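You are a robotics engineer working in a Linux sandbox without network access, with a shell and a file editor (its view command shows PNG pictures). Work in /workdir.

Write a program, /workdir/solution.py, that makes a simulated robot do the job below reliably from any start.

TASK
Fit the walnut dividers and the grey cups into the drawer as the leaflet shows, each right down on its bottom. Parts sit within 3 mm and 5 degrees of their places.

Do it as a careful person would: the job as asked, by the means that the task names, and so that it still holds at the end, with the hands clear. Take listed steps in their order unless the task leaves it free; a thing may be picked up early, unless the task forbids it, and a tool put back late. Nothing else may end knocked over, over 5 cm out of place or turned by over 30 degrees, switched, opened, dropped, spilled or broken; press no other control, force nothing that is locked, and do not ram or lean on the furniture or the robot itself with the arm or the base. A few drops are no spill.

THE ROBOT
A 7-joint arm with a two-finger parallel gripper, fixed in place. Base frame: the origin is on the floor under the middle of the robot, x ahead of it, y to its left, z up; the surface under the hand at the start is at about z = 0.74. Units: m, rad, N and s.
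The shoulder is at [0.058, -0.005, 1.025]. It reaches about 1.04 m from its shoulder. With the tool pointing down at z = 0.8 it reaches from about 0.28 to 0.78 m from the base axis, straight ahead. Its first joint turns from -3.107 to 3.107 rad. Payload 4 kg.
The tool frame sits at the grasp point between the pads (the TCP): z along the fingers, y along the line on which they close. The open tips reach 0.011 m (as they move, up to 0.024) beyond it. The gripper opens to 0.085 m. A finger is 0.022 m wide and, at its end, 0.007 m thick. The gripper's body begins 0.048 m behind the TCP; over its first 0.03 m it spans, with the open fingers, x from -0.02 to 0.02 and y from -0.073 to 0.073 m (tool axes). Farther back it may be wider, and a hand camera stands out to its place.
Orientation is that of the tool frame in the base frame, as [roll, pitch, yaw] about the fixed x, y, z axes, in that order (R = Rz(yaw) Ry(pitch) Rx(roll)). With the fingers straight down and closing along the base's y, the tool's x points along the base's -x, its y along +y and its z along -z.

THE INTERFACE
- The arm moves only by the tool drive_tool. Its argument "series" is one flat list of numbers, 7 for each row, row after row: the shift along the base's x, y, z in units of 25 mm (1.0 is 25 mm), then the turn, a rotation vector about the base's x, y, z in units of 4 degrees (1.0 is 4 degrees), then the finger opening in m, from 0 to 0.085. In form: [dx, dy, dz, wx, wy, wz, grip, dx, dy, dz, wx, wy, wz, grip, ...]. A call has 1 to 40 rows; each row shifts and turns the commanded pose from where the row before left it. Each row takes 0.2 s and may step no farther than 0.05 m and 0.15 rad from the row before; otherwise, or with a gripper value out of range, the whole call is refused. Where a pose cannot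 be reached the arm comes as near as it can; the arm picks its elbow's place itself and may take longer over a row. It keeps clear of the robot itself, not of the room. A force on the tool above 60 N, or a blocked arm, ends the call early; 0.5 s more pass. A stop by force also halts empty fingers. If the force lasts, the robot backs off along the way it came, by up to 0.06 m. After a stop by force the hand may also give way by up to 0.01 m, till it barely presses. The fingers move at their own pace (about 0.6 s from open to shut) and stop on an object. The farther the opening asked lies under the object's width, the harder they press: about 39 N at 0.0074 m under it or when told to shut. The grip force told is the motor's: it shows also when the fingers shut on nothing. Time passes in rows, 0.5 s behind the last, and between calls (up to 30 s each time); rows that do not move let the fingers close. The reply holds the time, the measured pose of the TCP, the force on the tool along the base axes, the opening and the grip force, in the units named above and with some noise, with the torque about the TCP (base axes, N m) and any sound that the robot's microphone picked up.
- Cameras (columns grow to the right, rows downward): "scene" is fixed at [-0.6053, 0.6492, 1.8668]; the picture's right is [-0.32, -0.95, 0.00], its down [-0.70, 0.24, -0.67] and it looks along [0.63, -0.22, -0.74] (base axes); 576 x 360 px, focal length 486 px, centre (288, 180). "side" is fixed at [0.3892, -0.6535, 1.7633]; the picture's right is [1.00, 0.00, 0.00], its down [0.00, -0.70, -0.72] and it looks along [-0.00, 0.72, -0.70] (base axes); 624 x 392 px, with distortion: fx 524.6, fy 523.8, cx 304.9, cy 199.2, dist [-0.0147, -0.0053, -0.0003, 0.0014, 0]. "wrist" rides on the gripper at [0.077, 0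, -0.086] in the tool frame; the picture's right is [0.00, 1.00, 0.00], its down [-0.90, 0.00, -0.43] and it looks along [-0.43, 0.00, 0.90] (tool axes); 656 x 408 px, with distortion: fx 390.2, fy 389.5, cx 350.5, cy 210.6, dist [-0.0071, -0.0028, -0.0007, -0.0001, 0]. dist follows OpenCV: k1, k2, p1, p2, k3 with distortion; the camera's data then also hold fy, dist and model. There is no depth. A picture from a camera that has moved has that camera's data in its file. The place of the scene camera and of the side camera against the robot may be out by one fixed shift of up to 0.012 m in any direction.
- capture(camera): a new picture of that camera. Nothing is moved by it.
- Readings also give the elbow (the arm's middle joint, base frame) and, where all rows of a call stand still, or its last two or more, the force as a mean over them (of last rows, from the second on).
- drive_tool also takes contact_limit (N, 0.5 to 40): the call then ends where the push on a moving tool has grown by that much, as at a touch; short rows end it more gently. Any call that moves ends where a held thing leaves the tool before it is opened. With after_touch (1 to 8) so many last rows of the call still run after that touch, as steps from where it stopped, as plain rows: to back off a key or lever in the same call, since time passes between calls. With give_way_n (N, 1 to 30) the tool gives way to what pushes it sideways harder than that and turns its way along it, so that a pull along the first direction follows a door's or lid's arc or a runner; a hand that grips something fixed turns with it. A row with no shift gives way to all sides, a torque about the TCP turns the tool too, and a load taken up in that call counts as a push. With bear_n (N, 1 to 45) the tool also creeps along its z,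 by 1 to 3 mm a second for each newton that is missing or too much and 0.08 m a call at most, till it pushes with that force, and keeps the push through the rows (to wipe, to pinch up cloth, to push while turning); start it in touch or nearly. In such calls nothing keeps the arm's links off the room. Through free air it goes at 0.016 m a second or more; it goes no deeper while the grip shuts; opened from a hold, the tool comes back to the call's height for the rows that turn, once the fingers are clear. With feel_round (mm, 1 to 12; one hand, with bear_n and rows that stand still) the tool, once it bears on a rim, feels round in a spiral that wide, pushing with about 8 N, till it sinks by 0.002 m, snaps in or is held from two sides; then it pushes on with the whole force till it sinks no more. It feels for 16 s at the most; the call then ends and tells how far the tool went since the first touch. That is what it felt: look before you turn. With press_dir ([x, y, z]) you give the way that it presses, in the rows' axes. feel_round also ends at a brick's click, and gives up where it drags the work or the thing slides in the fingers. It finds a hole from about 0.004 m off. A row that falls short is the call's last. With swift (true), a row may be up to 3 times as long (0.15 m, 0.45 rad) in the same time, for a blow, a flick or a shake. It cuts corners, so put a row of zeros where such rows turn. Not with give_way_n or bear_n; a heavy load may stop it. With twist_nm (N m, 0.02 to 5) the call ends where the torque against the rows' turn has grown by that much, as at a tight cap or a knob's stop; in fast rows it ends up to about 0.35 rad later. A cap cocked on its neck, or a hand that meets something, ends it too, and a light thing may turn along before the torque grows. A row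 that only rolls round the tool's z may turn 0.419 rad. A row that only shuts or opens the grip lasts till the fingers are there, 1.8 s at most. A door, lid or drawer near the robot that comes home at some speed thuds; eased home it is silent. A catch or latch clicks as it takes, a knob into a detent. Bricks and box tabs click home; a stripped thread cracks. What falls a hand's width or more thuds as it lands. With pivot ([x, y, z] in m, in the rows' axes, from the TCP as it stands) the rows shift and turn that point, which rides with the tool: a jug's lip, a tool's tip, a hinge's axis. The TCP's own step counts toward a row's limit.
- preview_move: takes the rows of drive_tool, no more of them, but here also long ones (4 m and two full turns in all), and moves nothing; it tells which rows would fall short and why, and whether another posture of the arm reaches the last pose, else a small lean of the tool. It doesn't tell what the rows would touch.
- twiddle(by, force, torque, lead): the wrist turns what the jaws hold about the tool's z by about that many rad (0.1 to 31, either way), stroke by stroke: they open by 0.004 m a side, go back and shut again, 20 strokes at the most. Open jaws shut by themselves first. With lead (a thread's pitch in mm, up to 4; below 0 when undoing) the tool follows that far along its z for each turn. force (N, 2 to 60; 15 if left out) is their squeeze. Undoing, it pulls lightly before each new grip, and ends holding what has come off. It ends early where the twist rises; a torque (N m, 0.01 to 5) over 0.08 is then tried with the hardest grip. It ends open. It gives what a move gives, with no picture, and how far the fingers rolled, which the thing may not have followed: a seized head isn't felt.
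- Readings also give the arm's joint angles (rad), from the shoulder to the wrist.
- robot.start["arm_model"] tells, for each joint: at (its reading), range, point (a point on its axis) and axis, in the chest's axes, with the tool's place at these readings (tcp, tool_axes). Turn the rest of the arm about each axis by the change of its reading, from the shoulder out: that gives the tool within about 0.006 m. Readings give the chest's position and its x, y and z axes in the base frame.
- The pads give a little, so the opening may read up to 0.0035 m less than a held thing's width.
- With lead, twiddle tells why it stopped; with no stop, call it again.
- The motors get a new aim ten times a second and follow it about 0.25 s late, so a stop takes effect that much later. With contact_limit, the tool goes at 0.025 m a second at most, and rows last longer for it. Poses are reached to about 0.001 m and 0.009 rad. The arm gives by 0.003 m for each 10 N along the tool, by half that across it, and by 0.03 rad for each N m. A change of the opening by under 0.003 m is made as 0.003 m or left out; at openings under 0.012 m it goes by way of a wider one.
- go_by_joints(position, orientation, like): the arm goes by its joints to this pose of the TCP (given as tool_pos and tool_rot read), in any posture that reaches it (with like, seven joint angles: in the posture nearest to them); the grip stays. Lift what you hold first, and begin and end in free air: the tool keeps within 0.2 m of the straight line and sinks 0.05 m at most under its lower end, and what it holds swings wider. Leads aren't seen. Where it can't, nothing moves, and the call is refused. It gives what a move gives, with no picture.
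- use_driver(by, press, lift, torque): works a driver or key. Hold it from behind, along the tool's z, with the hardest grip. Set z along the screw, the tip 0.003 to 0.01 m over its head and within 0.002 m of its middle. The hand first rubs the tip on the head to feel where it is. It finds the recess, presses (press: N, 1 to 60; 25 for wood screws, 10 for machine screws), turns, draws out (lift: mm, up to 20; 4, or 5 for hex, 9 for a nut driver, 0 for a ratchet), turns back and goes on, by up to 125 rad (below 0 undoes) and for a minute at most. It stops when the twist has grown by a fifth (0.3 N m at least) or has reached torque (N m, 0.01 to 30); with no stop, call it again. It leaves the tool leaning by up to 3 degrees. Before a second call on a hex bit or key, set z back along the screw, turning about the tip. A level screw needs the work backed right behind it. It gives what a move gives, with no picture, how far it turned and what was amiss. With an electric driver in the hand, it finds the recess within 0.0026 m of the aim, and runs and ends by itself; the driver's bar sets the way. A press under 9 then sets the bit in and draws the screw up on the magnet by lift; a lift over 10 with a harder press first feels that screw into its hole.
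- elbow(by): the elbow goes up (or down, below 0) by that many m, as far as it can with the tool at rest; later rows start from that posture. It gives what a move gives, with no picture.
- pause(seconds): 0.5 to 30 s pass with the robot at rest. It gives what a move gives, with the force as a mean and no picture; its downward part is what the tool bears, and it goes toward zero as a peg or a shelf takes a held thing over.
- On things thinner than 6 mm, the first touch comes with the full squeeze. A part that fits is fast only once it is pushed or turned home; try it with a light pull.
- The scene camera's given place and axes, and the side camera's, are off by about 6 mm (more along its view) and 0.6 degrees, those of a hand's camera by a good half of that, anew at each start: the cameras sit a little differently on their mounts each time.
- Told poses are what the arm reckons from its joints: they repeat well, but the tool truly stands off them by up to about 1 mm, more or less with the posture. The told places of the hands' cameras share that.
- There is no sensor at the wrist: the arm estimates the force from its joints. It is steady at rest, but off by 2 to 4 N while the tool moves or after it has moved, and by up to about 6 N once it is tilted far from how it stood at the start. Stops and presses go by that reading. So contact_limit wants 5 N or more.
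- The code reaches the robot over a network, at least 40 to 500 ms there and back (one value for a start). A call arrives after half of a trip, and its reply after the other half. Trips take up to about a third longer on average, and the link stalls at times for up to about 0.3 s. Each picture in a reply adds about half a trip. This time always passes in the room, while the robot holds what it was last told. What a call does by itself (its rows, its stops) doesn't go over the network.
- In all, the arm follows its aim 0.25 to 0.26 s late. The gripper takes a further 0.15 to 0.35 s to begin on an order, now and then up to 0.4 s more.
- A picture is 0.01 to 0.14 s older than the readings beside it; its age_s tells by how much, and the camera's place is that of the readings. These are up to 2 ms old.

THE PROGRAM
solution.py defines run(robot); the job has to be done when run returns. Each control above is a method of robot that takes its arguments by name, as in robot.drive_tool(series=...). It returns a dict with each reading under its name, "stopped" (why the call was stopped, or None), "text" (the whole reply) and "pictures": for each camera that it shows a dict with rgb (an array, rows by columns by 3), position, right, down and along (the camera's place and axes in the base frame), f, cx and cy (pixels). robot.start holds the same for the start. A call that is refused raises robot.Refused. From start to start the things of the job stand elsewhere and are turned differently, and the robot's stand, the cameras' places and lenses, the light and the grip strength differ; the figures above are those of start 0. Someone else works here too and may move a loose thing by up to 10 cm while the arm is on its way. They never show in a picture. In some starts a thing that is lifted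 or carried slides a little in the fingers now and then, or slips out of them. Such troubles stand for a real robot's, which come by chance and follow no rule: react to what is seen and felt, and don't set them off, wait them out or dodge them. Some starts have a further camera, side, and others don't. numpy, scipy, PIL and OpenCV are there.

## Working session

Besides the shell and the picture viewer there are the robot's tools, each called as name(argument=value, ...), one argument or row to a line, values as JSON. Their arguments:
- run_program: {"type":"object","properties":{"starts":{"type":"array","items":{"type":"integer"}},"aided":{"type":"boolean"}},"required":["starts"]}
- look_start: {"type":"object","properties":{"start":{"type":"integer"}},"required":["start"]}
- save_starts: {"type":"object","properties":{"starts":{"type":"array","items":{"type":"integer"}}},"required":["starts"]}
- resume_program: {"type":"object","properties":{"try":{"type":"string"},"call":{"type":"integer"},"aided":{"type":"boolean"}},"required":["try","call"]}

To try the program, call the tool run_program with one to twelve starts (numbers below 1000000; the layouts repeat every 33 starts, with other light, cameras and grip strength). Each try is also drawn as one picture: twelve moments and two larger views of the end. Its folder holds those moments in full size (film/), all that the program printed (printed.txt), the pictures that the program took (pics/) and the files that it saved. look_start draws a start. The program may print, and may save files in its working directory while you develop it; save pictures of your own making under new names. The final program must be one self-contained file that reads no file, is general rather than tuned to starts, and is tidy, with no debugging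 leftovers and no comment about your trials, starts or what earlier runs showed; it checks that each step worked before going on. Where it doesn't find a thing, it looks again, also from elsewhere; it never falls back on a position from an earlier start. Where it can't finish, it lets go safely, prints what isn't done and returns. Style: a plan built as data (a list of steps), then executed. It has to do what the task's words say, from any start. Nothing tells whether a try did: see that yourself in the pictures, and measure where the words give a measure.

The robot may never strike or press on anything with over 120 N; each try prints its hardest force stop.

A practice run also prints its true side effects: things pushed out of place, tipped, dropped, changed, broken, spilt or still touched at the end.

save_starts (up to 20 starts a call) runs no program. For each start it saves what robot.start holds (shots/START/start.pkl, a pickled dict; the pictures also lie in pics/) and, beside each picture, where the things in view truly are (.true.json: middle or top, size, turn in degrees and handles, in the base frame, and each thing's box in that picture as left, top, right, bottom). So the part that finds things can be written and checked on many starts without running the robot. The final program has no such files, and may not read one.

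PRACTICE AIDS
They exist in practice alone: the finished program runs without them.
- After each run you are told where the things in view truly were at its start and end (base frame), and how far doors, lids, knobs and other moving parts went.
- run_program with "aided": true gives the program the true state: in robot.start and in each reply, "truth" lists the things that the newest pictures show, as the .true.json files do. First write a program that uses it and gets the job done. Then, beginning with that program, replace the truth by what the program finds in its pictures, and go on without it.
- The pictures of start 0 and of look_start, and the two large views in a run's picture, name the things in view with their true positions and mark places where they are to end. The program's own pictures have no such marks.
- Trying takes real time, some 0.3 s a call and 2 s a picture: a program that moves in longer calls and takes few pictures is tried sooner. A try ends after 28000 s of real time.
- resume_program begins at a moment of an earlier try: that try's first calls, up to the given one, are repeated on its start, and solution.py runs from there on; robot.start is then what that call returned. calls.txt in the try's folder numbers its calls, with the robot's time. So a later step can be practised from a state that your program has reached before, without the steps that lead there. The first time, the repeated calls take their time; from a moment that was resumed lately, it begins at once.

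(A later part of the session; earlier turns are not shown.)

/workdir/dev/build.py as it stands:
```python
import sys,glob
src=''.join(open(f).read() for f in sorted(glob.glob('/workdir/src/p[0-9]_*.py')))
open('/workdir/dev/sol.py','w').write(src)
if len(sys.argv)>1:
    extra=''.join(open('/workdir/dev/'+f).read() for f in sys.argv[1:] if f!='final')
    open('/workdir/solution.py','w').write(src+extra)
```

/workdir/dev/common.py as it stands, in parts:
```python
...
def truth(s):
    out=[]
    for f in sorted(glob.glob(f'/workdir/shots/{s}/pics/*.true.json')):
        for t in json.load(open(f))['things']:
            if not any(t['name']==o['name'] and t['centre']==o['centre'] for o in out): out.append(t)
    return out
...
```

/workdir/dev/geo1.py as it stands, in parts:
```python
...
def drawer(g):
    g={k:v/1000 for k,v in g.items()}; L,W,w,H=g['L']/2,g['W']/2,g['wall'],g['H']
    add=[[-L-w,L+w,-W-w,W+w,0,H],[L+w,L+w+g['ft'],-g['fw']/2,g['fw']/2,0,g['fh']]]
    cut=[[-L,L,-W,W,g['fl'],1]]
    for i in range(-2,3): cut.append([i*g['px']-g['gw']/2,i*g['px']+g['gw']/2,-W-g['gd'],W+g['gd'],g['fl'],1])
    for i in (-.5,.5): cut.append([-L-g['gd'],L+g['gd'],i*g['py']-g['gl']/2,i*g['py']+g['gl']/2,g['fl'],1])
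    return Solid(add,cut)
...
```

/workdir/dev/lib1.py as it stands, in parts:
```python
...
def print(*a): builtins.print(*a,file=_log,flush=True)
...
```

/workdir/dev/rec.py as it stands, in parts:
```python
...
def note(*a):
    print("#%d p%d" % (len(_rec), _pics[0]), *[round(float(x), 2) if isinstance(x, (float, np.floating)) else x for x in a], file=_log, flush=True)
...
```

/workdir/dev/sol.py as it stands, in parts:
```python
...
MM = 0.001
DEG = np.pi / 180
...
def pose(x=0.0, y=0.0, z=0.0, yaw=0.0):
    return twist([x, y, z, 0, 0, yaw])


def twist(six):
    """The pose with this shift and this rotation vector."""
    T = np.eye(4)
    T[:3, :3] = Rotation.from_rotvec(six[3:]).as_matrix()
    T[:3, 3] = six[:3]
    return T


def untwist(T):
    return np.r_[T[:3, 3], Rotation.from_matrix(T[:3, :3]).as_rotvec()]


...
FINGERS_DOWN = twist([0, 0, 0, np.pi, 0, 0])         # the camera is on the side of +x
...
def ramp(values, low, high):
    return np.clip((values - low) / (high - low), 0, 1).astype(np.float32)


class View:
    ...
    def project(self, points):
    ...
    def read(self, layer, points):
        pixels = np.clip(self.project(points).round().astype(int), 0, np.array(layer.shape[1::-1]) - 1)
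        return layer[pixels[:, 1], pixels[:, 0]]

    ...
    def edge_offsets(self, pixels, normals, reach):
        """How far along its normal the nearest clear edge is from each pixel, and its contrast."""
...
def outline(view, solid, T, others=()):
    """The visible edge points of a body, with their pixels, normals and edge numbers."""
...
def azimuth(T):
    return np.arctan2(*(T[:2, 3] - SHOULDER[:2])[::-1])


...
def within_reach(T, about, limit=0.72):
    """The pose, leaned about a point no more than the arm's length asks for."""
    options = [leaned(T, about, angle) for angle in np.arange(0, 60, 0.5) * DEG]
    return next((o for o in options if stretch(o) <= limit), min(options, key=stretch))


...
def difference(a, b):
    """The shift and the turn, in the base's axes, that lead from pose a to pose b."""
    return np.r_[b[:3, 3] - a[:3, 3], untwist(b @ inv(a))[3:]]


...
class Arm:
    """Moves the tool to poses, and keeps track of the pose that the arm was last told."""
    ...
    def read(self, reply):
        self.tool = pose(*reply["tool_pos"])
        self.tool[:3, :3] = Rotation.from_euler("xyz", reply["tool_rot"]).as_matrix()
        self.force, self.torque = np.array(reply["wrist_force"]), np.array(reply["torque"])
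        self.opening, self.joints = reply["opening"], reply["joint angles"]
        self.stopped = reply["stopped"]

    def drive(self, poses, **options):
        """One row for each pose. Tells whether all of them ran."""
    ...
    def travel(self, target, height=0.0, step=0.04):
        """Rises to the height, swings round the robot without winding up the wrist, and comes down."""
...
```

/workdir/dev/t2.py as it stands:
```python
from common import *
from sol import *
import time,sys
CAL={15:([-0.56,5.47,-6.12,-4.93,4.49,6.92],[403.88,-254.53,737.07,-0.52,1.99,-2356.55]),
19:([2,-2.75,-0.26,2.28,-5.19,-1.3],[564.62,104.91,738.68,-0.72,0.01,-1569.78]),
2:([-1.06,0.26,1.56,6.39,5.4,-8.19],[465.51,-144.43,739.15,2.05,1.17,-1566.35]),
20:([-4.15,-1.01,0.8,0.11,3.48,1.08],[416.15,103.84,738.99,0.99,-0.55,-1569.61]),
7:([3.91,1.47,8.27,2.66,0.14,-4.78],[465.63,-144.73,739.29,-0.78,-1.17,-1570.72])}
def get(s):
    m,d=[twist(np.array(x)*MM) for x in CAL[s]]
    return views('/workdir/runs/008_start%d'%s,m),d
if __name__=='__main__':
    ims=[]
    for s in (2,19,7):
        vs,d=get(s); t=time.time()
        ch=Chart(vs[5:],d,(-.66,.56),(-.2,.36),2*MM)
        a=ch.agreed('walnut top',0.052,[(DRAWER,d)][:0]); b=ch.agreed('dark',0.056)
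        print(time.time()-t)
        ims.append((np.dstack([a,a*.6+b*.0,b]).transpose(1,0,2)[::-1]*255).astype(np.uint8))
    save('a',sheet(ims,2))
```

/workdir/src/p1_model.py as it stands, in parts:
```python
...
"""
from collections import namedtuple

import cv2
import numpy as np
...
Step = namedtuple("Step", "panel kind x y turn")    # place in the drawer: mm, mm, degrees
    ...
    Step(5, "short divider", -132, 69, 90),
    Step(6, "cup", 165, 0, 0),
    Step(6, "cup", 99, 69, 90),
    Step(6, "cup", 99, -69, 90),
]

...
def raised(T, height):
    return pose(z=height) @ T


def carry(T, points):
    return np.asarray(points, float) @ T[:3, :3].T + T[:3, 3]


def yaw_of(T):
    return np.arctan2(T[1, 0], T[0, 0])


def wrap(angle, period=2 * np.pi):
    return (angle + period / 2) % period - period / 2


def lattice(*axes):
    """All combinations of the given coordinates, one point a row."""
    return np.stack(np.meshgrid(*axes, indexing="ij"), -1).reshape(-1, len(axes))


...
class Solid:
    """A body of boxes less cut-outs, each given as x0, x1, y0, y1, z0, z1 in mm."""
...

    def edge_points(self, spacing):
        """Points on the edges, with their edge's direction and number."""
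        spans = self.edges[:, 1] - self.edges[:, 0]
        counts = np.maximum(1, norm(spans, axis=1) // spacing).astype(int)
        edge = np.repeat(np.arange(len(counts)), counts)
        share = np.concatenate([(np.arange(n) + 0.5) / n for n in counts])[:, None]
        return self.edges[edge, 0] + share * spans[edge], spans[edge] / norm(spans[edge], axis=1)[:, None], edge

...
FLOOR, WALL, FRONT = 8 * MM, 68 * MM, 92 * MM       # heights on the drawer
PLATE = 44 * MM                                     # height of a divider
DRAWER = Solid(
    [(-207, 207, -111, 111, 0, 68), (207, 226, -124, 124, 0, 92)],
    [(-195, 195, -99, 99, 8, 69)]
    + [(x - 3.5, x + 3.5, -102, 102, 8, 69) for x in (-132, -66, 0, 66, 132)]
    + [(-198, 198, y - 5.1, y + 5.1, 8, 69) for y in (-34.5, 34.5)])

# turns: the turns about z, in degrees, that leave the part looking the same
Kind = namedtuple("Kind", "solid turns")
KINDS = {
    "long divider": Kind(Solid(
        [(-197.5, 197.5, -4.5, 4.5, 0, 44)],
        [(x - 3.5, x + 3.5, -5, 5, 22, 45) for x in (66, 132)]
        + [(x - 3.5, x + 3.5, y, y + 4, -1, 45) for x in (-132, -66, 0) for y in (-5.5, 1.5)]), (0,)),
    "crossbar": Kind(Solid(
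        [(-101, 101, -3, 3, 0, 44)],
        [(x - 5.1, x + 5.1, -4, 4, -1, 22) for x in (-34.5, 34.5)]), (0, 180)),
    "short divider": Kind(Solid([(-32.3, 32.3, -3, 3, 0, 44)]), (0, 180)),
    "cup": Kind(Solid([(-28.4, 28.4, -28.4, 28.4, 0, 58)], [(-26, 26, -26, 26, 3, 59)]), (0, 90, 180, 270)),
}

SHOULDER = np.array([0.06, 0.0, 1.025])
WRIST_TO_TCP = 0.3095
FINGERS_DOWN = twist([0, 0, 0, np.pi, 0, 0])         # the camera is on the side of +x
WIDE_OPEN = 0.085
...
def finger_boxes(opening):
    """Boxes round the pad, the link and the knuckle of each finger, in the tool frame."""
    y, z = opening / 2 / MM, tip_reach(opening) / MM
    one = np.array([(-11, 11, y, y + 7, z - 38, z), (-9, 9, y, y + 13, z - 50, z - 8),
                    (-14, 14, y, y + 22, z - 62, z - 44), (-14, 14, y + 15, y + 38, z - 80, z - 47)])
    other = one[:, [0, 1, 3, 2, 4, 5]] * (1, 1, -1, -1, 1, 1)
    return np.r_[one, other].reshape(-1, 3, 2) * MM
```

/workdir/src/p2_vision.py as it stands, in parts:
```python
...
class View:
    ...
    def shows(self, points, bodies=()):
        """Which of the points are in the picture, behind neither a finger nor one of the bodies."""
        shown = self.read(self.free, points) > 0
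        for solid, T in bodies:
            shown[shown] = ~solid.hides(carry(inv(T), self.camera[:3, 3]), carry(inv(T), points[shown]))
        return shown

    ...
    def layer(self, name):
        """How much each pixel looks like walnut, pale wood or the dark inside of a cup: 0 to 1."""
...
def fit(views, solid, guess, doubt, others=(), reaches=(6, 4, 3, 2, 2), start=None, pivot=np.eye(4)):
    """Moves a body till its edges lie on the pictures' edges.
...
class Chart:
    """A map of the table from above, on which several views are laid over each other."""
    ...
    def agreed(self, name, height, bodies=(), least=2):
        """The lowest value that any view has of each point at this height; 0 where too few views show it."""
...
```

run_program(
  starts=[16],
)

```text
start 16: the program ran to its end; ended at 16 s after 17 calls; force stops 0; side effects: none; picture: runs/009_start16/film.png
truly, at the start (base frame, m): long divider middle [0.464, 0.538, 0.77], turned -52.0 degrees; long divider middle [0.495, 0.562, 0.77], turned -52.0 degrees; notched crossbar middle [0.152, 0.69, 0.77], turned -38.0 degrees; notched crossbar middle [0.185, 0.664, 0.77], turned -38.0 degrees; short divider middle [0.513, 0.183, 0.77], turned -47.0 degrees; short divider middle [0.544, 0.15, 0.77], turned -47.0 degrees; short divider middle [0.574, 0.117, 0.77], turned -47.0 degrees; short divider middle [0.658, 0.271, 0.77], turned -67.0 degrees; short divider middle [0.676, 0.23, 0.77], turned -67.0 degrees; short divider middle [0.693, 0.188, 0.77], turned -67.0 degrees; square cup middle [-0.011, 0.813, 0.769], turned 36.0 degrees; square cup middle [0.086, 0.725, 0.769], turned -46.0 degrees; square cup middle [0.256, 0.851, 0.769], turned -172.0 degrees
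truly, at the end (base frame, m): long divider middle [0.464, 0.538, 0.77], turned -52.0 degrees; long divider middle [0.495, 0.562, 0.77], turned -52.0 degrees; notched crossbar middle [0.152, 0.69, 0.77], turned -38.0 degrees; notched crossbar middle [0.185, 0.664, 0.77], turned -38.0 degrees; short divider middle [0.513, 0.183, 0.77], turned -47.0 degrees; short divider middle [0.544, 0.15, 0.77], turned -47.0 degrees; short divider middle [0.574, 0.117, 0.77], turned -47.0 degrees; short divider middle [0.658, 0.271, 0.77], turned -67.0 degrees; short divider middle [0.676, 0.23, 0.77], turned -67.0 degrees; short divider middle [0.693, 0.188, 0.77], turned -67.0 degrees; square cup middle [-0.011, 0.813, 0.769], turned 36.0 degrees; square cup middle [0.086, 0.725, 0.769], turned -46.0 degrees; square cup middle [0.256, 0.851, 0.769], turned -172.0 degrees; grooved drawer middle [0.332, 0.396, 0.786], turned -45.0 degrees; long slotted block middle [0.48, 0.55, 0.751], turned 38.0 degrees; narrow slotted block middle [0.168, 0.677, 0.751], turned -38.0 degrees
```

```bash
cat /workdir/runs/009_start16/log.txt | cut -c1-400
```

```text
#1 p0 joints [ 1.43  0.54  0.65  1.38 -0.33  1.34 -0.51]
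#2 p0 like 0 [ 1.11  0.49  0.12  1.36 -0.06  1.3  -0.74] [0.1519, 0.1759, 1.396] [ 0.4  -0.11  0.6  -2.06  1.52  0.2 ]
#3 p0 0.45 1.05 every row is in reach
#4 p0 0.55 1.05 every row is in reach
#5 p0 0.65 1.05 would fall short: row 28, 29, 30, 31, 32, 33, 34, 35, 36, 37, 38, 39 (row 28: the arm would meet the robot's body; short by 0.011 m and 0.017 rad; another posture of the arm reaches the last pose)
#6 p0 0.45 0.82 every row is in reach
#7 p0 0.55 0.82 every row is in reach
#8 p0 0.65 0.82 would fall short: row 36, 37, 38, 39 (row 36: the arm would meet the robot's body; short by 0.011 m and 0.017 rad; another posture of the arm reaches the last pose)
#9 p0 0.55 0.92 every row is in reach
#10 p0 like -0.5 [ 0.8   0.53 -0.41  1.35  0.21  1.31 -0.95] [0.2109, 0.147, 1.3889] [-0.2  -0.71 -0.6  -3.99  1.    2.2 ]
#11 p0 0.45 1.05 every row is in reach
#12 p0 0.55 1.05 every row is in reach
#13 p0 0.65 1.05 would fall short: row 28, 29, 30, 31, 32, 33, 34, 35, 36, 37, 38, 39 (row 28: the arm would meet the robot's body; short by 0.011 m and 0.017 rad; another posture of the arm reaches the last pose)
#14 p0 0.45 0.82 every row is in reach
#15 p0 0.55 0.82 every row is in reach
#16 p0 0.65 0.82 would fall short: row 36, 37, 38, 39 (row 36: the arm would meet the robot's body; short by 0.011 m and 0.017 rad; another posture of the arm reaches the last pose)
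#17 p0 0.55 0.92 every row is in reach
#17 p0 dict_keys(['stopped', 'text', 'every row is in reach', 'pictures'])
#17 p0 real 13.03 cpu 0.62
```

```bash
cd /workdir/dev; cat > probe1.py <<'E'


def run(robot):
    arm = Arm(robot)
    def at(az, r, z):
        T = pose(0.06 + r * np.cos(az * DEG), r * np.sin(az * DEG), z, az * DEG - 45 * DEG) @ FINGERS_DOWN
        return within_reach(T, T[:3, 3], 0.72)
    for j3 in (0, -0.7):
        for r, z in [(0.45, 1.08), (0.56, 1.08), (0.66, 1.08), (0.55, 0.93), (0.68, 0.93), (0.8, 0.95)]:
            T = at(70, 0.5, 1.08)
            arm.travel(T, 1.05)
            rep = robot.go_by_joints(position=list(T[:3, 3]), orientation=list(Rotation.from_matrix(T[:3, :3]).as_euler("xyz")), like=[70 * DEG + j3 * .85, 0.45, j3, 1.5, 0, 1.2, -45 * DEG])
            arm.read(rep); arm.aim = T
            arm.travel(at(85, r, z), 0)
            note(j3, r, z, np.array(arm.joints), rep["elbow"])
            ok = arm.drive([at(a, r, z) for a in np.arange(85, 118, 2.5)])
            note("   ", ok, azimuth(arm.tool) / DEG, np.array(arm.joints), _rec[-1][2]["elbow"])
E
python3 build.py probe1.py rec.py
```

```text
(no output)
```

run_program(
  starts=[16],
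)

```text
start 16: the program crashed; ended at 56 s after 17 calls; force stops 0; side effects: none; picture: runs/010_start16/film.png
truly, at the start (base frame, m): long divider middle [0.464, 0.538, 0.77], turned -52.0 degrees; long divider middle [0.495, 0.562, 0.77], turned -52.0 degrees; notched crossbar middle [0.152, 0.69, 0.77], turned -38.0 degrees; notched crossbar middle [0.185, 0.664, 0.77], turned -38.0 degrees; short divider middle [0.513, 0.183, 0.77], turned -47.0 degrees; short divider middle [0.544, 0.15, 0.77], turned -47.0 degrees; short divider middle [0.574, 0.117, 0.77], turned -47.0 degrees; short divider middle [0.658, 0.271, 0.77], turned -67.0 degrees; short divider middle [0.676, 0.23, 0.77], turned -67.0 degrees; short divider middle [0.693, 0.188, 0.77], turned -67.0 degrees; square cup middle [-0.011, 0.813, 0.769], turned 36.0 degrees; square cup middle [0.086, 0.725, 0.769], turned -46.0 degrees; square cup middle [0.256, 0.851, 0.769], turned -172.0 degrees
truly, at the end (base frame, m): long divider middle [0.464, 0.538, 0.77], turned -52.0 degrees; long divider middle [0.495, 0.562, 0.77], turned -52.0 degrees; notched crossbar middle [0.152, 0.69, 0.77], turned -38.0 degrees; notched crossbar middle [0.185, 0.664, 0.77], turned -38.0 degrees; short divider middle [0.513, 0.183, 0.77], turned -47.0 degrees; short divider middle [0.544, 0.15, 0.77], turned -47.0 degrees; short divider middle [0.574, 0.117, 0.77], turned -47.0 degrees; short divider middle [0.658, 0.271, 0.77], turned -67.0 degrees; short divider middle [0.676, 0.23, 0.77], turned -67.0 degrees; short divider middle [0.693, 0.188, 0.77], turned -67.0 degrees; square cup middle [-0.011, 0.813, 0.769], turned 36.0 degrees; square cup middle [0.086, 0.725,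 0.769], turned -46.0 degrees; square cup middle [0.256, 0.851, 0.769], turned -172.0 degrees; narrow slotted block middle [0.168, 0.677, 0.751], turned -38.0 degrees
Traceback (most recent call last):
  File "solution.py", line 624, in run
    try: _run(_Recorder(robot))
         ~~~~^^^^^^^^^^^^^^^^^^
  File "solution.py", line 594, in run
    arm.travel(T, 1.05)
    ~~~~~~~~~~^^^^^^^^^
  File "solution.py", line 531, in travel
    raise Trouble(f"the arm was stopped on its way: {self.stopped}")
<run_path>.Trouble: the arm was stopped on its way: stopped in row 1: the arm was blocked (arm near the robot's body); the commanded pose is now the measured one
```

```bash
cat /workdir/runs/010_start16/log.txt | cut -c1-200
```

```text
#3 p0 0 0.45 1.08 [ 1.52  0.33  0.07  1.35 -0.02  1.46 -0.76] [0.1108, 0.18, 1.4022]
#4 p0     True 117.54 [ 1.54  0.45 -0.83  1.32  0.33  1.51 -1.07] [0.074, 0.1769, 1.407]
#7 p0 0 0.56 1.08 [ 1.52  0.62  0.08  0.88 -0.04  1.64 -0.76] [0.1117, 0.1801, 1.402]
#8 p0     True 117.51 [ 1.83  0.68 -0.56  0.85  0.35  1.68 -0.98] [-0.001, 0.2559, 1.3531]
#11 p0 0 0.66 1.08 [ 1.5   0.84  0.1   0.47 -0.08  1.7  -0.76] [0.1119, 0.1801, 1.401]
#12 p0     True 117.5 [ 1.92  0.91 -0.68  0.43  0.57  1.75 -0.93] [-0.0471, 0.312, 1.2869]
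#15 p0 0 0.55 0.93 [ 1.51  0.66  0.06  1.29 -0.04  1.19 -0.75] [0.1119, 0.1811, 1.4011]
#16 p0     True 117.49 [ 1.86  0.69 -0.35  1.28  0.24  1.21 -0.96] [-0.0119, 0.258, 1.3499]
#17 p0   !! drive_tool stopped in row 1: the arm was blocked (arm near the robot's body); the commanded pose is now the measured one []
#17 p0 Traceback (most recent call last):
  File "solution.py", line 624, in run
    try: _run(_Recorder(robot))
         ~~~~^^^^^^^^^^^^^^^^^^
  File "solution.py", line 594, in run
    arm.travel(T, 1.05)
    ~~~~~~~~~~^^^^^^^^^
  File "solution.py", line 531, in travel
    raise Trouble(f"the arm was stopped on its way: {self.stopped}")
<run_path>.Trouble: the arm was stopped on its way: stopped in row 1: the arm was blocked (arm near the robot's body); the commanded pose is now the measured one

#17 p0 real 34.23 cpu 1.26
```

```bash
cd /workdir/dev; cat > probe1.py <<'E'


def run(robot):
    arm = Arm(robot)
    def at(az, r, z):
        T = pose(0.06 + r * np.cos(az * DEG), r * np.sin(az * DEG), z, az * DEG - 45 * DEG) @ FINGERS_DOWN
        return within_reach(T, T[:3, 3], 0.72)
    def go(T, h=0):
        for k in range(4):
            try:
                arm.travel(T, h); break
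            except Trouble as e:
                note("    blocked", azimuth(arm.tool) / DEG, arm.tool[:3, 3], np.array(arm.joints), _rec[-1][2]["elbow"])
                before = arm.tool
                rep = robot.elbow(by=-0.04 if arm.joints[2] < 0 else 0.1); arm.read(rep)
                note("    swung", np.array(arm.joints), rep["elbow"], difference(before, arm.tool) / MM, rep["text"].split("\n")[-1])
        note(round(azimuth(arm.tool) / DEG), arm.tool[:3, 3], np.array(arm.joints), _rec[-1][2]["elbow"])
    for r, z, az in [(0.45, 1.08, 100), (0.56, 1.08, 105), (0.55, 0.9, 105), (0.68, 0.9, 110), (0.82, 0.9, 100)]:
        go(at(45, 0.5, 0.95), 0.95)
        go(at(az, r, z))
        go(at(az, r, z + 0.05))
    go(at(45, 0.5, 0.95), 0.95)
    T = at(60, 0.55, 0.95); go(T)
    rep = robot.go_by_joints(position=list(T[:3, 3]), orientation=list(Rotation.from_matrix(T[:3, :3]).as_euler("xyz")), like=[60 * DEG - .9, 0.6, -1.0, 1.5, 0.5, 1.2, -45 * DEG])
    arm.read(rep); arm.aim = T; note(np.array(arm.joints), rep["elbow"])
    for a in (70, 80, 90, 100, 110, 60, 30): go(at(a, 0.55, 0.95))
E
python3 build.py probe1.py rec.py
```

```text
(no output)
```

run_program(
  starts=[16],
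)

```text
start 16: the program ran to its end; ended at 86 s after 25 calls; force stops 0; side effects: none; picture: runs/011_start16/film.png
truly, at the start (base frame, m): long divider middle [0.464, 0.538, 0.77], turned -52.0 degrees; long divider middle [0.495, 0.562, 0.77], turned -52.0 degrees; notched crossbar middle [0.152, 0.69, 0.77], turned -38.0 degrees; notched crossbar middle [0.185, 0.664, 0.77], turned -38.0 degrees; short divider middle [0.513, 0.183, 0.77], turned -47.0 degrees; short divider middle [0.544, 0.15, 0.77], turned -47.0 degrees; short divider middle [0.574, 0.117, 0.77], turned -47.0 degrees; short divider middle [0.658, 0.271, 0.77], turned -67.0 degrees; short divider middle [0.676, 0.23, 0.77], turned -67.0 degrees; short divider middle [0.693, 0.188, 0.77], turned -67.0 degrees; square cup middle [-0.011, 0.813, 0.769], turned 36.0 degrees; square cup middle [0.086, 0.725, 0.769], turned -46.0 degrees; square cup middle [0.256, 0.851, 0.769], turned -172.0 degrees
truly, at the end (base frame, m): long divider middle [0.464, 0.538, 0.77], turned -52.0 degrees; long divider middle [0.495, 0.562, 0.77], turned -52.0 degrees; notched crossbar middle [0.152, 0.69, 0.77], turned -38.0 degrees; notched crossbar middle [0.185, 0.664, 0.77], turned -38.0 degrees; short divider middle [0.513, 0.183, 0.77], turned -47.0 degrees; short divider middle [0.544, 0.15, 0.77], turned -47.0 degrees; short divider middle [0.574, 0.117, 0.77], turned -47.0 degrees; short divider middle [0.658, 0.271, 0.77], turned -67.0 degrees; short divider middle [0.676, 0.23, 0.77], turned -67.0 degrees; short divider middle [0.693, 0.188, 0.77], turned -67.0 degrees; square cup middle [-0.011, 0.813, 0.769], turned 36.0 degrees; square cup middle [0.086,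 0.725, 0.769], turned -46.0 degrees; square cup middle [0.256, 0.851, 0.769], turned -172.0 degrees; wide slotted block middle [0.544, 0.15, 0.751], turned -47.0 degrees; wide slotted block middle [0.676, 0.23, 0.751], turned -67.0 degrees; grooved drawer middle [0.332, 0.396, 0.786], turned -45.0 degrees
```

```bash
cat /workdir/runs/011_start16/log.txt | cut -c1-220
```

```text
#1 p0 45 [0.41 0.35 0.95] [ 1.21  0.6   0.72  1.48 -0.41  1.22 -0.44] [0.1509, 0.222, 1.37]
#2 p0 100 [-0.02  0.44  1.08] [ 1.63  0.34 -0.17  1.34  0.06  1.47 -0.83] [0.0569, 0.1399, 1.422]
#3 p0 100 [-0.02  0.44  1.13] [ 1.63  0.34 -0.17  1.19  0.06  1.62 -0.83] [0.0569, 0.138, 1.4219]
#4 p0 45 [0.41 0.35 0.95] [ 0.89  0.53  0.18  1.46 -0.1   1.16 -0.7 ] [0.199, 0.1639, 1.386]
#5 p0 105 [-0.09  0.54  1.08] [ 1.76  0.64 -0.16  0.86  0.1   1.65 -0.84] [0.017, 0.245, 1.364]
#6 p0 105 [-0.08  0.54  1.13] [ 1.78  0.66 -0.15  0.65  0.1   1.83 -0.83] [0.0117, 0.2531, 1.357]
#7 p0 45 [0.41 0.35 0.95] [ 0.87  0.53  0.14  1.46 -0.08  1.16 -0.71] [0.2023, 0.1601, 1.3869]
#8 p0 105 [-0.08  0.53  0.9 ] [ 1.74  0.7  -0.16  1.33  0.11  1.11 -0.87] [0.019, 0.2669, 1.3471]
#9 p0 105 [-0.08  0.53  0.95] [ 1.74  0.65 -0.16  1.25  0.1   1.24 -0.86] [0.0221, 0.252, 1.3598]
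#10 p0 45 [0.41 0.35 0.95] [ 0.87  0.53  0.15  1.47 -0.08  1.15 -0.71] [0.2021, 0.1598, 1.387]
#11 p0 110 [-0.17  0.64  0.9 ] [ 1.9   1.06 -0.1   0.58  0.09  1.5  -0.81] [-0.0519, 0.349, 1.231]
#12 p0 110 [-0.17  0.64  0.95] [ 1.9   1.06 -0.09  0.42  0.08  1.66 -0.8 ] [-0.0538, 0.3491, 1.23]
#13 p0 45 [0.41 0.35 0.95] [ 0.88  0.53  0.16  1.47 -0.09  1.15 -0.7 ] [0.2001, 0.1612, 1.3871]
#14 p0 100 [-0.08  0.81  0.9 ] [ 1.74  1.18 -0.05  0.41  0.05  1.17 -0.8 ] [0.0019, 0.3838, 1.1879]
#15 p0 100 [-0.08  0.81  0.95] [ 1.74  1.1  -0.05  0.43  0.05  1.18 -0.8 ] [0.0029, 0.3699, 1.2163]
#16 p0 45 [0.41 0.35 0.95] [ 0.88  0.53  0.15  1.47 -0.09  1.15 -0.71] [0.2012, 0.1598, 1.388]
#17 p0 60 [0.33 0.48 0.95] [ 1.08  0.64  0.07  1.26 -0.04  1.24 -0.75] [0.1829, 0.2199, 1.3621]
#18 p0 [ 0.64  0.79 -0.84  1.23  0.57  1.36 -1.18] [0.3011, 0.171, 1.324]
#19 p0 70 [0.25 0.52 0.95] [ 0.81  0.8  -0.87  1.24  0.59  1.36 -1.2 ] [0.272, 0.2098, 1.3221]
#20 p0 80 [0.16 0.54 0.95] [ 0.98  0.8  -0.87  1.23  0.6   1.36 -1.2 ] [0.233, 0.244, 1.321]
#21 p0 90 [0.06 0.55 0.95] [ 1.14  0.82 -0.92  1.23  0.64  1.38 -1.23] [0.1952, 0.2731, 1.315]
#22 p0 100 [-0.04  0.54  0.95] [ 1.3   0.83 -0.95  1.23  0.66  1.39 -1.24] [0.1489, 0.2931, 1.3128]
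#23 p0 110 [-0.13  0.52  0.95] [ 1.47  0.84 -0.97  1.23  0.67  1.4  -1.25] [0.0999, 0.3069, 1.3101]
#24 p0 60 [0.33 0.48 0.95] [ 0.65  0.79 -0.83  1.24  0.56  1.35 -1.18] [0.3, 0.1709, 1.325]
#25 p0 30 [0.54 0.27 0.95] [ 0.16  0.75 -0.73  1.24  0.49  1.32 -1.13] [0.3419, 0.0379, 1.3349]
#25 p0 real 54.03 cpu 1.68
```

```bash
cd /workdir/src; python3 - <<'E'
import re
s=open('p1_model.py').read()
s=s.replace('''    def edge_points(self, spacing):''','''    def joined(self, other, T):
        """This body together with another that stands square to it."""
        both = copy(self)
        both.edges = np.r_[self.edges, carry(T, other.edges)]
        both.boxes = np.r_[self.boxes, np.sort(carry(T, other.boxes.transpose(0, 2, 1)).transpose(0, 2, 1))]
        return both

    def edge_points(self, spacing):''')
s=s.replace("from collections import namedtuple\n","from collections import namedtuple\nfrom copy import copy\n")
s=s.replace('''    Step(6, "cup", 165, 0, 0),
    Step(6, "cup", 99, 69, 90),
    Step(6, "cup", 99, -69, 90),
''','''    Step(6, "cup", 99, -69, 0),
    Step(6, "cup", 99, 69, 0),
    Step(6, "cup", 165, 0, 0),
''')
a=s.index("# turns: the turns"); b=s.index("SHOULDER =")
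s=s[:a]+'''# turns: the turns about z, in degrees, that leave the part looking the same
# foot: its height over the table while it waits; bite: how deep the fingers take it
Kind = namedtuple("Kind", "solid turns foot bite")
KINDS = {
    "long divider": Kind(Solid(
        [(-197.5, 197.5, -4.5, 4.5, 0, 44)],
        [(x - 3.5, x + 3.5, -5, 5, 22, 45) for x in (66, 132)]
        + [(x - 3.5, x + 3.5, y, y + 4, -1, 45) for x in (-132, -66, 0) for y in (-5.5, 1.5)]), (0,), 8 * MM, 25 * MM),
    "crossbar": Kind(Solid(
        [(-101, 101, -3, 3, 0, 44)],
        [(x - 5.1, x + 5.1, -4, 4, -1, 22) for x in (-34.5, 34.5)]), (0, 180), 8 * MM, 25 * MM),
    "short divider": Kind(Solid([(-32.3, 32.3, -3, 3, 0, 44)]), (0, 180), 8 * MM, 25 * MM),
    "cup": Kind(Solid([(-28.4, 28.4, -28.4, 28.4, 0, 58)], [(-26, 26, -26, 26, 3, 59)]), (0, 90, 180, 270), 0, 11 * MM),
}
Part = namedtuple("Part", "kind pose")

'''+s[b:]
s+='''

def hand_points(opening):
    """Points all over the fingers, the gripper's body and the camera, in the tool frame."""
    body = np.array([(-20, 20, -73, 73, -78, -48), (-45, 45, -60, 60, -170, -78), (45, 100, -35, 35, -130, -72)])
    boxes = [(box, 5 * MM) for box in finger_boxes(opening)] + [(box, 20 * MM) for box in body.reshape(-1, 3, 2) * MM]
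    return np.concatenate([lattice(*[np.linspace(a, b, int((b - a) / step) + 2) for a, b in box[:2]],
                                   np.linspace(*box[2], 4)) for box, step in boxes])
'''
open('p1_model.py','w').write(s)

s=open('p2_vision.py').read()
s+='''

def blobs(chart, layer):
    """Pose, length, width and filling of the rectangle round each patch of a layer."""
    mask = cv2.morphologyEx((layer > 0.35).astype(np.uint8), cv2.MORPH_CLOSE, np.ones((5, 5), np.uint8))
    count, labels = cv2.connectedComponents(mask)
    for label in range(1, count):
        cells = np.argwhere(labels == label)
        middle, sides, angle = cv2.minAreaRect(cells.astype(np.float32))
        x, y = np.array([chart.xs[0], chart.ys[0]]) + np.array(middle) * chart.cell
        width, length = np.sort(sides) + 1
        yield (chart.frame @ pose(x, y, 0, (angle + 90 * (sides[1] > sides[0])) * DEG),
               length * chart.cell, width * chart.cell, len(cells) / (length * width))


def spot_parts(views, drawer):
    """The dividers and cups that stand on the table round the drawer."""
    chart = Chart(views, drawer, (-0.7, 0.64), (-0.22, 0.4), 2 * MM)
    outside = (abs(chart.xs[:, None] - 0.012) > 0.224) | (abs(chart.ys) > 0.114 + 0.018 * (chart.xs[:, None] > 0.19))
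    found = []
    for T, length, width, _ in blobs(chart, chart.agreed("walnut top", FLOOR + PLATE) * outside):
        found += [Part(name, raised(T, kind.foot)) for name, kind in KINDS.items()
                  if name != "cup" and width < 22 * MM and abs(length - np.ptp(kind.solid.bounds[0])) < 14 * MM]
    for T, length, width, filling in blobs(chart, chart.agreed("dark", 56 * MM) * outside):
        if 42 * MM < width and length < 68 * MM and filling > 0.75:
            found.append(Part("cup", T))
    return found
'''
open('p2_vision.py','w').write(s)
E
cd ../dev; python3 build.py; cat > t5.py <<'E'
from t2 import *
NAME={'long divider':'long divider','notched crossbar':'crossbar','short divider':'short divider','square cup':'cup'}
def cmp(T,kind,tr):
    c=[t for t in tr if NAME.get(t['name'])==kind]
    t=min(c,key=lambda t:norm(T[:2,3]-t['centre'][:2]))
    return np.r_[(T[:2,3]-t['centre'][:2])/MM,(T[2,3]-t['foot_top_z'][0])/MM,wrap(yaw_of(T)-t['yaw']*DEG,np.pi/2)/DEG]
if __name__=='__main__':
  for s in CAL:
    vs,d=get(s); t=time.time(); vs=vs[5:]
    ps=spot_parts(vs,d); print(s,len(ps),time.time()-t)
    E=[];M=[]
    for p in ps:
        so=KINDS[p.kind].solid
        best=sorted(vs,key=lambda v:-v.shows(carry(p.pose,lattice(*so.bounds))).sum()+norm(v.camera[:3,3]-p.pose[:3,3]))[:3]
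        others=[(DRAWER,d)]+[(KINDS[q.kind].solid,q.pose) for q in ps if q is not p]
        fs=[fit(best,so,p.pose@pose(yaw=a*DEG),(3,3,1,.5,.5,3),others,(4,3,2,2)) for a in ((0,180) if p.kind=='long divider' else (0,))]
        f=max(fs,key=lambda f:f.match)
        E.append(np.r_[cmp(p.pose,p.kind,truth(s)),cmp(f.pose,p.kind,truth(s))]); M.append((p.kind[:2],*[round(float(f.match),2) for f in fs]))
        if len(fs)>1: print('long',wrap(yaw_of(f.pose)-yaw_of(d))/DEG,[f.count for f in fs])
    print(np.abs(E).max(0),np.mean(E,0),time.time()-t); print(M)
E
python3 t5.py
```

```text
15 13 0.5513432025909424
long 171.85196357333697 [274, 272]
long 171.76677166313667 [506, 506]
[2.   1.28 3.33 1.4  2.42 1.11 7.11 1.28] [ 1.28 -0.07 -3.09 -0.38  1.45 -0.21 -3.51 -0.02] 1.4316301345825195
[('cr', 0.95), ('cr', 0.87), ('lo', 0.86, 0.86), ('lo', 0.91, 0.9), ('sh', 0.85), ('sh', 0.91), ('sh', 0.78), ('sh', 0.84), ('sh', 0.83), ('sh', 0.9), ('cu', 0.67), ('cu', 0.8), ('cu', 0.73)]
19 13 0.5156600475311279
long -171.49951949077018 [384, 388]
long 8.492822166597346 [519, 518]
[3.27 3.39 1.59 2.04 0.99 1.83 5.53 1.39] [-0.28 -0.49 -1.33 -0.96 -0.2  -0.45 -2.33  0.1 ] 1.3640451431274414
[('cr', 0.95), ('cr', 0.9), ('lo', 0.93, 0.93), ('lo', 0.82, 0.8), ('sh', 0.82), ('sh', 0.79), ('sh', 0.83), ('sh', 0.8), ('sh', 0.85), ('sh', 0.91), ('cu', 0.66), ('cu', 0.69), ('cu', 0.73)]
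2 13 0.5345156192779541
long -10.499726677920645 [496, 373]
long 169.1076765414921 [523, 526]
[1.78 1.5  1.67 1.87 3.54 1.96 4.62 0.7 ] [ 0.82  0.86 -0.8   0.27  1.21  0.38 -0.18  0.1 ] 1.379807472229004
[('cr', 0.85), ('cr', 0.85), ('lo', 0.9, 0.91), ('lo', 0.83, 0.81), ('sh', 0.68), ('sh', 0.79), ('sh', 0.82), ('sh', 0.89), ('sh', 0.82), ('sh', 0.85), ('cu', 0.86), ('cu', 0.69), ('cu', 0.73)]
20 13 0.5507640838623047
long -2.7776487155165044 [313, 489]
long -2.9099373834673687 [379, 478]
[4.13 2.68 1.25 1.54 3.72 2.85 3.4  0.65] [ 1.98 -1.55 -1.    0.28  1.68 -1.4  -1.5   0.09] 1.4055538177490234
[('cr', 0.93), ('cr', 0.9), ('lo', 0.86, 0.88), ('lo', 0.79, 0.8), ('sh', 0.82), ('sh', 0.75), ('sh', 0.82), ('sh', 0.84), ('sh', 0.85), ('sh', 0.73), ('cu', 0.61), ('cu', 0.69), ('cu', 0.77)]
7 14 0.5584888458251953
long -0.6741018535318133 [203, 287]
long 179.30484466203023 [511, 520]
[119.43 259.69   1.25   7.57 117.81 258.19   4.36   4.26] [ 9.89 19.2  -0.66  0.8   9.62 19.27 -1.22  0.32] 1.493563175201416
[('cr', 0.9), ('cr', 0.92), ('lo', 0.9, 0.9), ('lo', 0.94, 0.93), ('sh', 0.49), ('sh', 0.83), ('sh', 0.85), ('sh', 0.87), ('sh', 0.86), ('sh', 0.84), ('sh', 0.63), ('cu', 0.74), ('cu', 0.75), ('cu', 0.67)]
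```

```bash
cd /workdir/dev; python3 -c "
from common import *
print(set((t['name'],tuple(t['foot_top_z']),tuple(t['size'])) for s in range(33) for t in truth(s)))
"; cat > t6.py <<'E'
from t2 import *
import sol, scipy.sparse as sp
CAL[16]=([0.21,-0.88,2.85,2.82,-1.4,1.08],[324.54,402.78,738.48,-1.15,0.01,-780.95])
names='xi xo xf yi yo yf zf zw zt gx gy wx wy'.split()
p0=np.array([195,207,226,99,111,124,8,68,92,198,102,3.5,5.1])
def build(p):
    xi,xo,xf,yi,yo,yf,zf,zw,zt,gx,gy,wx,wy=p
    return Solid([(-xo,xo,-yo,yo,0,zw),(xo,xf,-yf,yf,0,zt)],[(-xi,xi,-yi,yi,zf,zw+1)]+[(x-wx,x+wx,-gy,gy,zf,zw+1) for x in (-132,-66,0,66,132)]+[(-gx,gx,y-wy,y+wy,zf,zw+1) for y in (-34.5,34.5)])
def planes(p):
    xi,xo,xf,yi,yo,yf,zf,zw,zt,gx,gy,wx,wy=p
    X=[-xo,-gx,-xi]+[x+d for x in (-132,-66,0,66,132) for d in (-wx,wx)]+[xi,gx,xo,xf]
    Y=[-yf,-yo,-gy,-yi,-34.5-wy,-34.5+wy,34.5-wy,34.5+wy,yi,gy,yo,yf]
    return [np.array(a)*MM for a in (X,Y,[0,zf,zw,zt])]
def morph(P,a,b): return np.stack([np.interp(P[:,k],planes(a)[k],planes(b)[k]) for k in range(3)],1)
runs=list(CAL); data={s:get(s) for s in runs}
M={s:twist(np.array(CAL[s][0])*MM) for s in runs}; D={s:data[s][1] for s in runs}; J={}
p=p0.copy()
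for it in range(4):
    so=build(p); rows=[];res=[]
    nv=0; idx={}
    for s in runs:
        for i in range(6): idx[s,i]=nv; nv+=1; J.setdefault((s,i),np.zeros(6))
    N=13+12*len(runs)+6*nv; H=np.zeros((N,N)); g=np.zeros(N); stats=[]
    for r,s in enumerate(runs):
        for i,v in enumerate(data[s][0][:6]):
            def proj(P,pp=p,dm=np.zeros(6),dd=np.zeros(6),dj=np.zeros(6)):
                v.camera=v.told@twist(J[s,i]+dj)@M[s]@twist(dm); return v.project(carry(D[s]@twist(dd),morph(P,p,pp)))
            proj(np.zeros((1,3)))
            P,px,nm,ed=outline(v,so,D[s]); gap,c=v.edge_offsets(px,nm,[5,3,2,2][it])
            w=ramp(c,2.5,9)/(.3**2+.08**2*np.bincount(ed)[ed])/(1+(gap/[2.5,1.5,.8,.7][it])**2)**2
            A=np.zeros((len(P),31)); f=lambda q:((q-px)*nm).sum(1)
            for k in range(13): A[:,k]=f(proj(P,pp=p+np.eye(13)[k]*.01))/.01
            for k in range(6):
                e=np.eye(6)[k]*1e-5; A[:,13+k]=f(proj(P,dm=e))/1e-5; A[:,19+k]=f(proj(P,dd=e))/1e-5; A[:,25+k]=f(proj(P,dj=e))/1e-5
            cols=np.r_[np.arange(13),13+12*r+np.arange(12),13+12*len(runs)+6*idx[s,i]+np.arange(6)]
            H[np.ix_(cols,cols)]+=(A.T*w)@A; g[cols]+=(A.T*w)@gap; stats.append(np.mean(abs(gap)<.7))
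            sg=np.repeat([.3*MM,.02*DEG],3); H[cols[25:],cols[25:]]+=sg**-2.; g[cols[25:]]-=J[s,i]/sg**2
        c=13+12*r+np.arange(12); sg=np.repeat([4*MM,.4*DEG],3); H[c[:6],c[:6]]+=sg**-2.; g[c[:6]]-=untwist(M[s])/sg**2
        H[c[8],c[8]]+=(.5*MM)**-2; g[c[8]]-=(D[s][2,3]-.74)/(.5*MM)**2
        H[c[9],c[9]]+=(.05*DEG)**-2; g[c[9]]-=D[s][2,1]/(.05*DEG)**2
        H[c[10],c[10]]+=(.05*DEG)**-2; g[c[10]]+=D[s][2,0]/(.05*DEG)**2
    H[range(13),range(13)]+=1/3**2; g[:13]-=(p-p0)/3**2
    x=np.linalg.solve(H,g); p=p+x[:13]
    for r,s in enumerate(runs):
        M[s]=M[s]@twist(x[13+12*r:19+12*r]); D[s]=D[s]@twist(x[19+12*r:25+12*r])
        for i in range(6): J[s,i]=J[s,i]+x[13+12*len(runs)+6*idx[s,i]:][:6]
    print(it,dict(zip(names,p.round(2).tolist())),np.mean(stats),np.min(stats))
print(np.sqrt(np.diag(inv(H)))[:13])
for s in runs:
    t=[t for t in truth(s) if 'drawer' in t['name']]
    print(s,untwist(M[s])/MM,untwist(D[s])/MM,(carry(D[s],[.0095,0,.046])-t[0]['centre'])/MM if t else '',np.abs([J[s,i] for i in range(6)]).max(0)/MM)
pickle.dump((M,D),open('cal.pkl','wb'))
E
python3 t6.py
```

```text
{('short divider', (0.748, 0.792), (0.006, 0.065, 0.044)), ('grooved drawer', (0.74, 0.832), (0.433, 0.248, 0.092)), ('notched crossbar', (0.748, 0.792), (0.006, 0.202, 0.044)), ('long slotted block', (0.74, 0.762), (0.072, 0.16, 0.022)), ('square cup', (0.74, 0.798), (0.057, 0.057, 0.058)), ('drawer leaflet', (0.74, 1.005), (0.42, 0.193, 0.265)), ('long divider', (0.748, 0.792), (0.395, 0.009, 0.044)), ('narrow slotted block', (0.74, 0.762), (0.076, 0.048, 0.022)), ('wide slotted block', (0.74, 0.762), (0.13, 0.05, 0.022))}
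0 {'xi': 195.25, 'xo': 206.76, 'xf': 225.46, 'yi': 99.1, 'yo': 110.78, 'yf': 123.2, 'zf': 6.63, 'zw': 66.42, 'zt': 90.38, 'gx': 198.14, 'gy': 101.8, 'wx': 3.49, 'wy': 5.31} 0.6287143162541313 0.2895377128953771
1 {'xi': 195.09, 'xo': 206.57, 'xf': 225.22, 'yi': 99.03, 'yo': 110.68, 'yf': 123.01, 'zf': 6.06, 'zw': 65.71, 'zt': 89.61, 'gx': 198.13, 'gy': 101.71, 'wx': 3.68, 'wy': 5.35} 0.8871349884406124 0.8147295742232451
2 {'xi': 195.1, 'xo': 206.63, 'xf': 225.27, 'yi': 99.05, 'yo': 110.71, 'yf': 123.05, 'zf': 7.36, 'zw': 66.95, 'zt': 90.84, 'gx': 198.21, 'gy': 101.79, 'wx': 3.72, 'wy': 5.36} 0.8979020139519732 0.8144329896907216
3 {'xi': 195.13, 'xo': 206.69, 'xf': 225.34, 'yi': 99.08, 'yo': 110.74, 'yf': 123.08, 'zf': 7.48, 'zw': 67.07, 'zt': 90.95, 'gx': 198.28, 'gy': 101.84, 'wx': 3.72, 'wy': 5.36} 0.8953754258154125 0.8054607508532423
[0.02 0.03 0.04 0.01 0.02 0.04 0.44 0.44 0.45 0.03 0.03 0.01 0.01]
15 [ 0.2   4.95 -8.05 -8.22  4.01  5.72] [  403.48  -254.84   739.81     0.85     1.17 -2355.62] [ 0.76 -0.61 -0.2 ] [0.17 0.24 0.3  0.28 0.51 0.26]
19 [ 1.8  -3.58 -0.62 -0.32 -5.24  1.43] [  564.69   104.85   739.91    -2.23    -0.28 -1572.21] [-0.27  0.43 -0.08] [0.39 0.19 0.32 0.28 0.35 0.21]
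2 [-1.51 -0.82  1.49  3.07  4.78 -2.81] [  465.6   -144.24   740.       0.79     1.17 -1571.91] [ 0.6   1.2  -0.01] [0.24 0.15 0.32 0.41 0.29 0.4 ]
20 [-4.19 -2.23  0.63 -3.76  2.56  4.75] [  416.35   103.96   740.06     0.14    -0.75 -1573.59] [ 1.3  -0.52  0.07] [0.3  0.19 0.31 0.2  0.39 0.39]
7 [ 3.99  0.28  8.22 -1.17 -0.16 -3.32] [  465.88  -144.78   740.06    -0.25    -1.58 -1572.68] [0.82 0.77 0.07] [0.2  0.19 0.2  0.37 0.33 0.61]
16 [ 0.1  -1.65  2.08 -0.54 -2.47  5.61] [ 324.65  402.94  740.09   -1.11   -0.61 -785.47]  [0.07 0.12 0.07 0.24 0.5  0.42]
```

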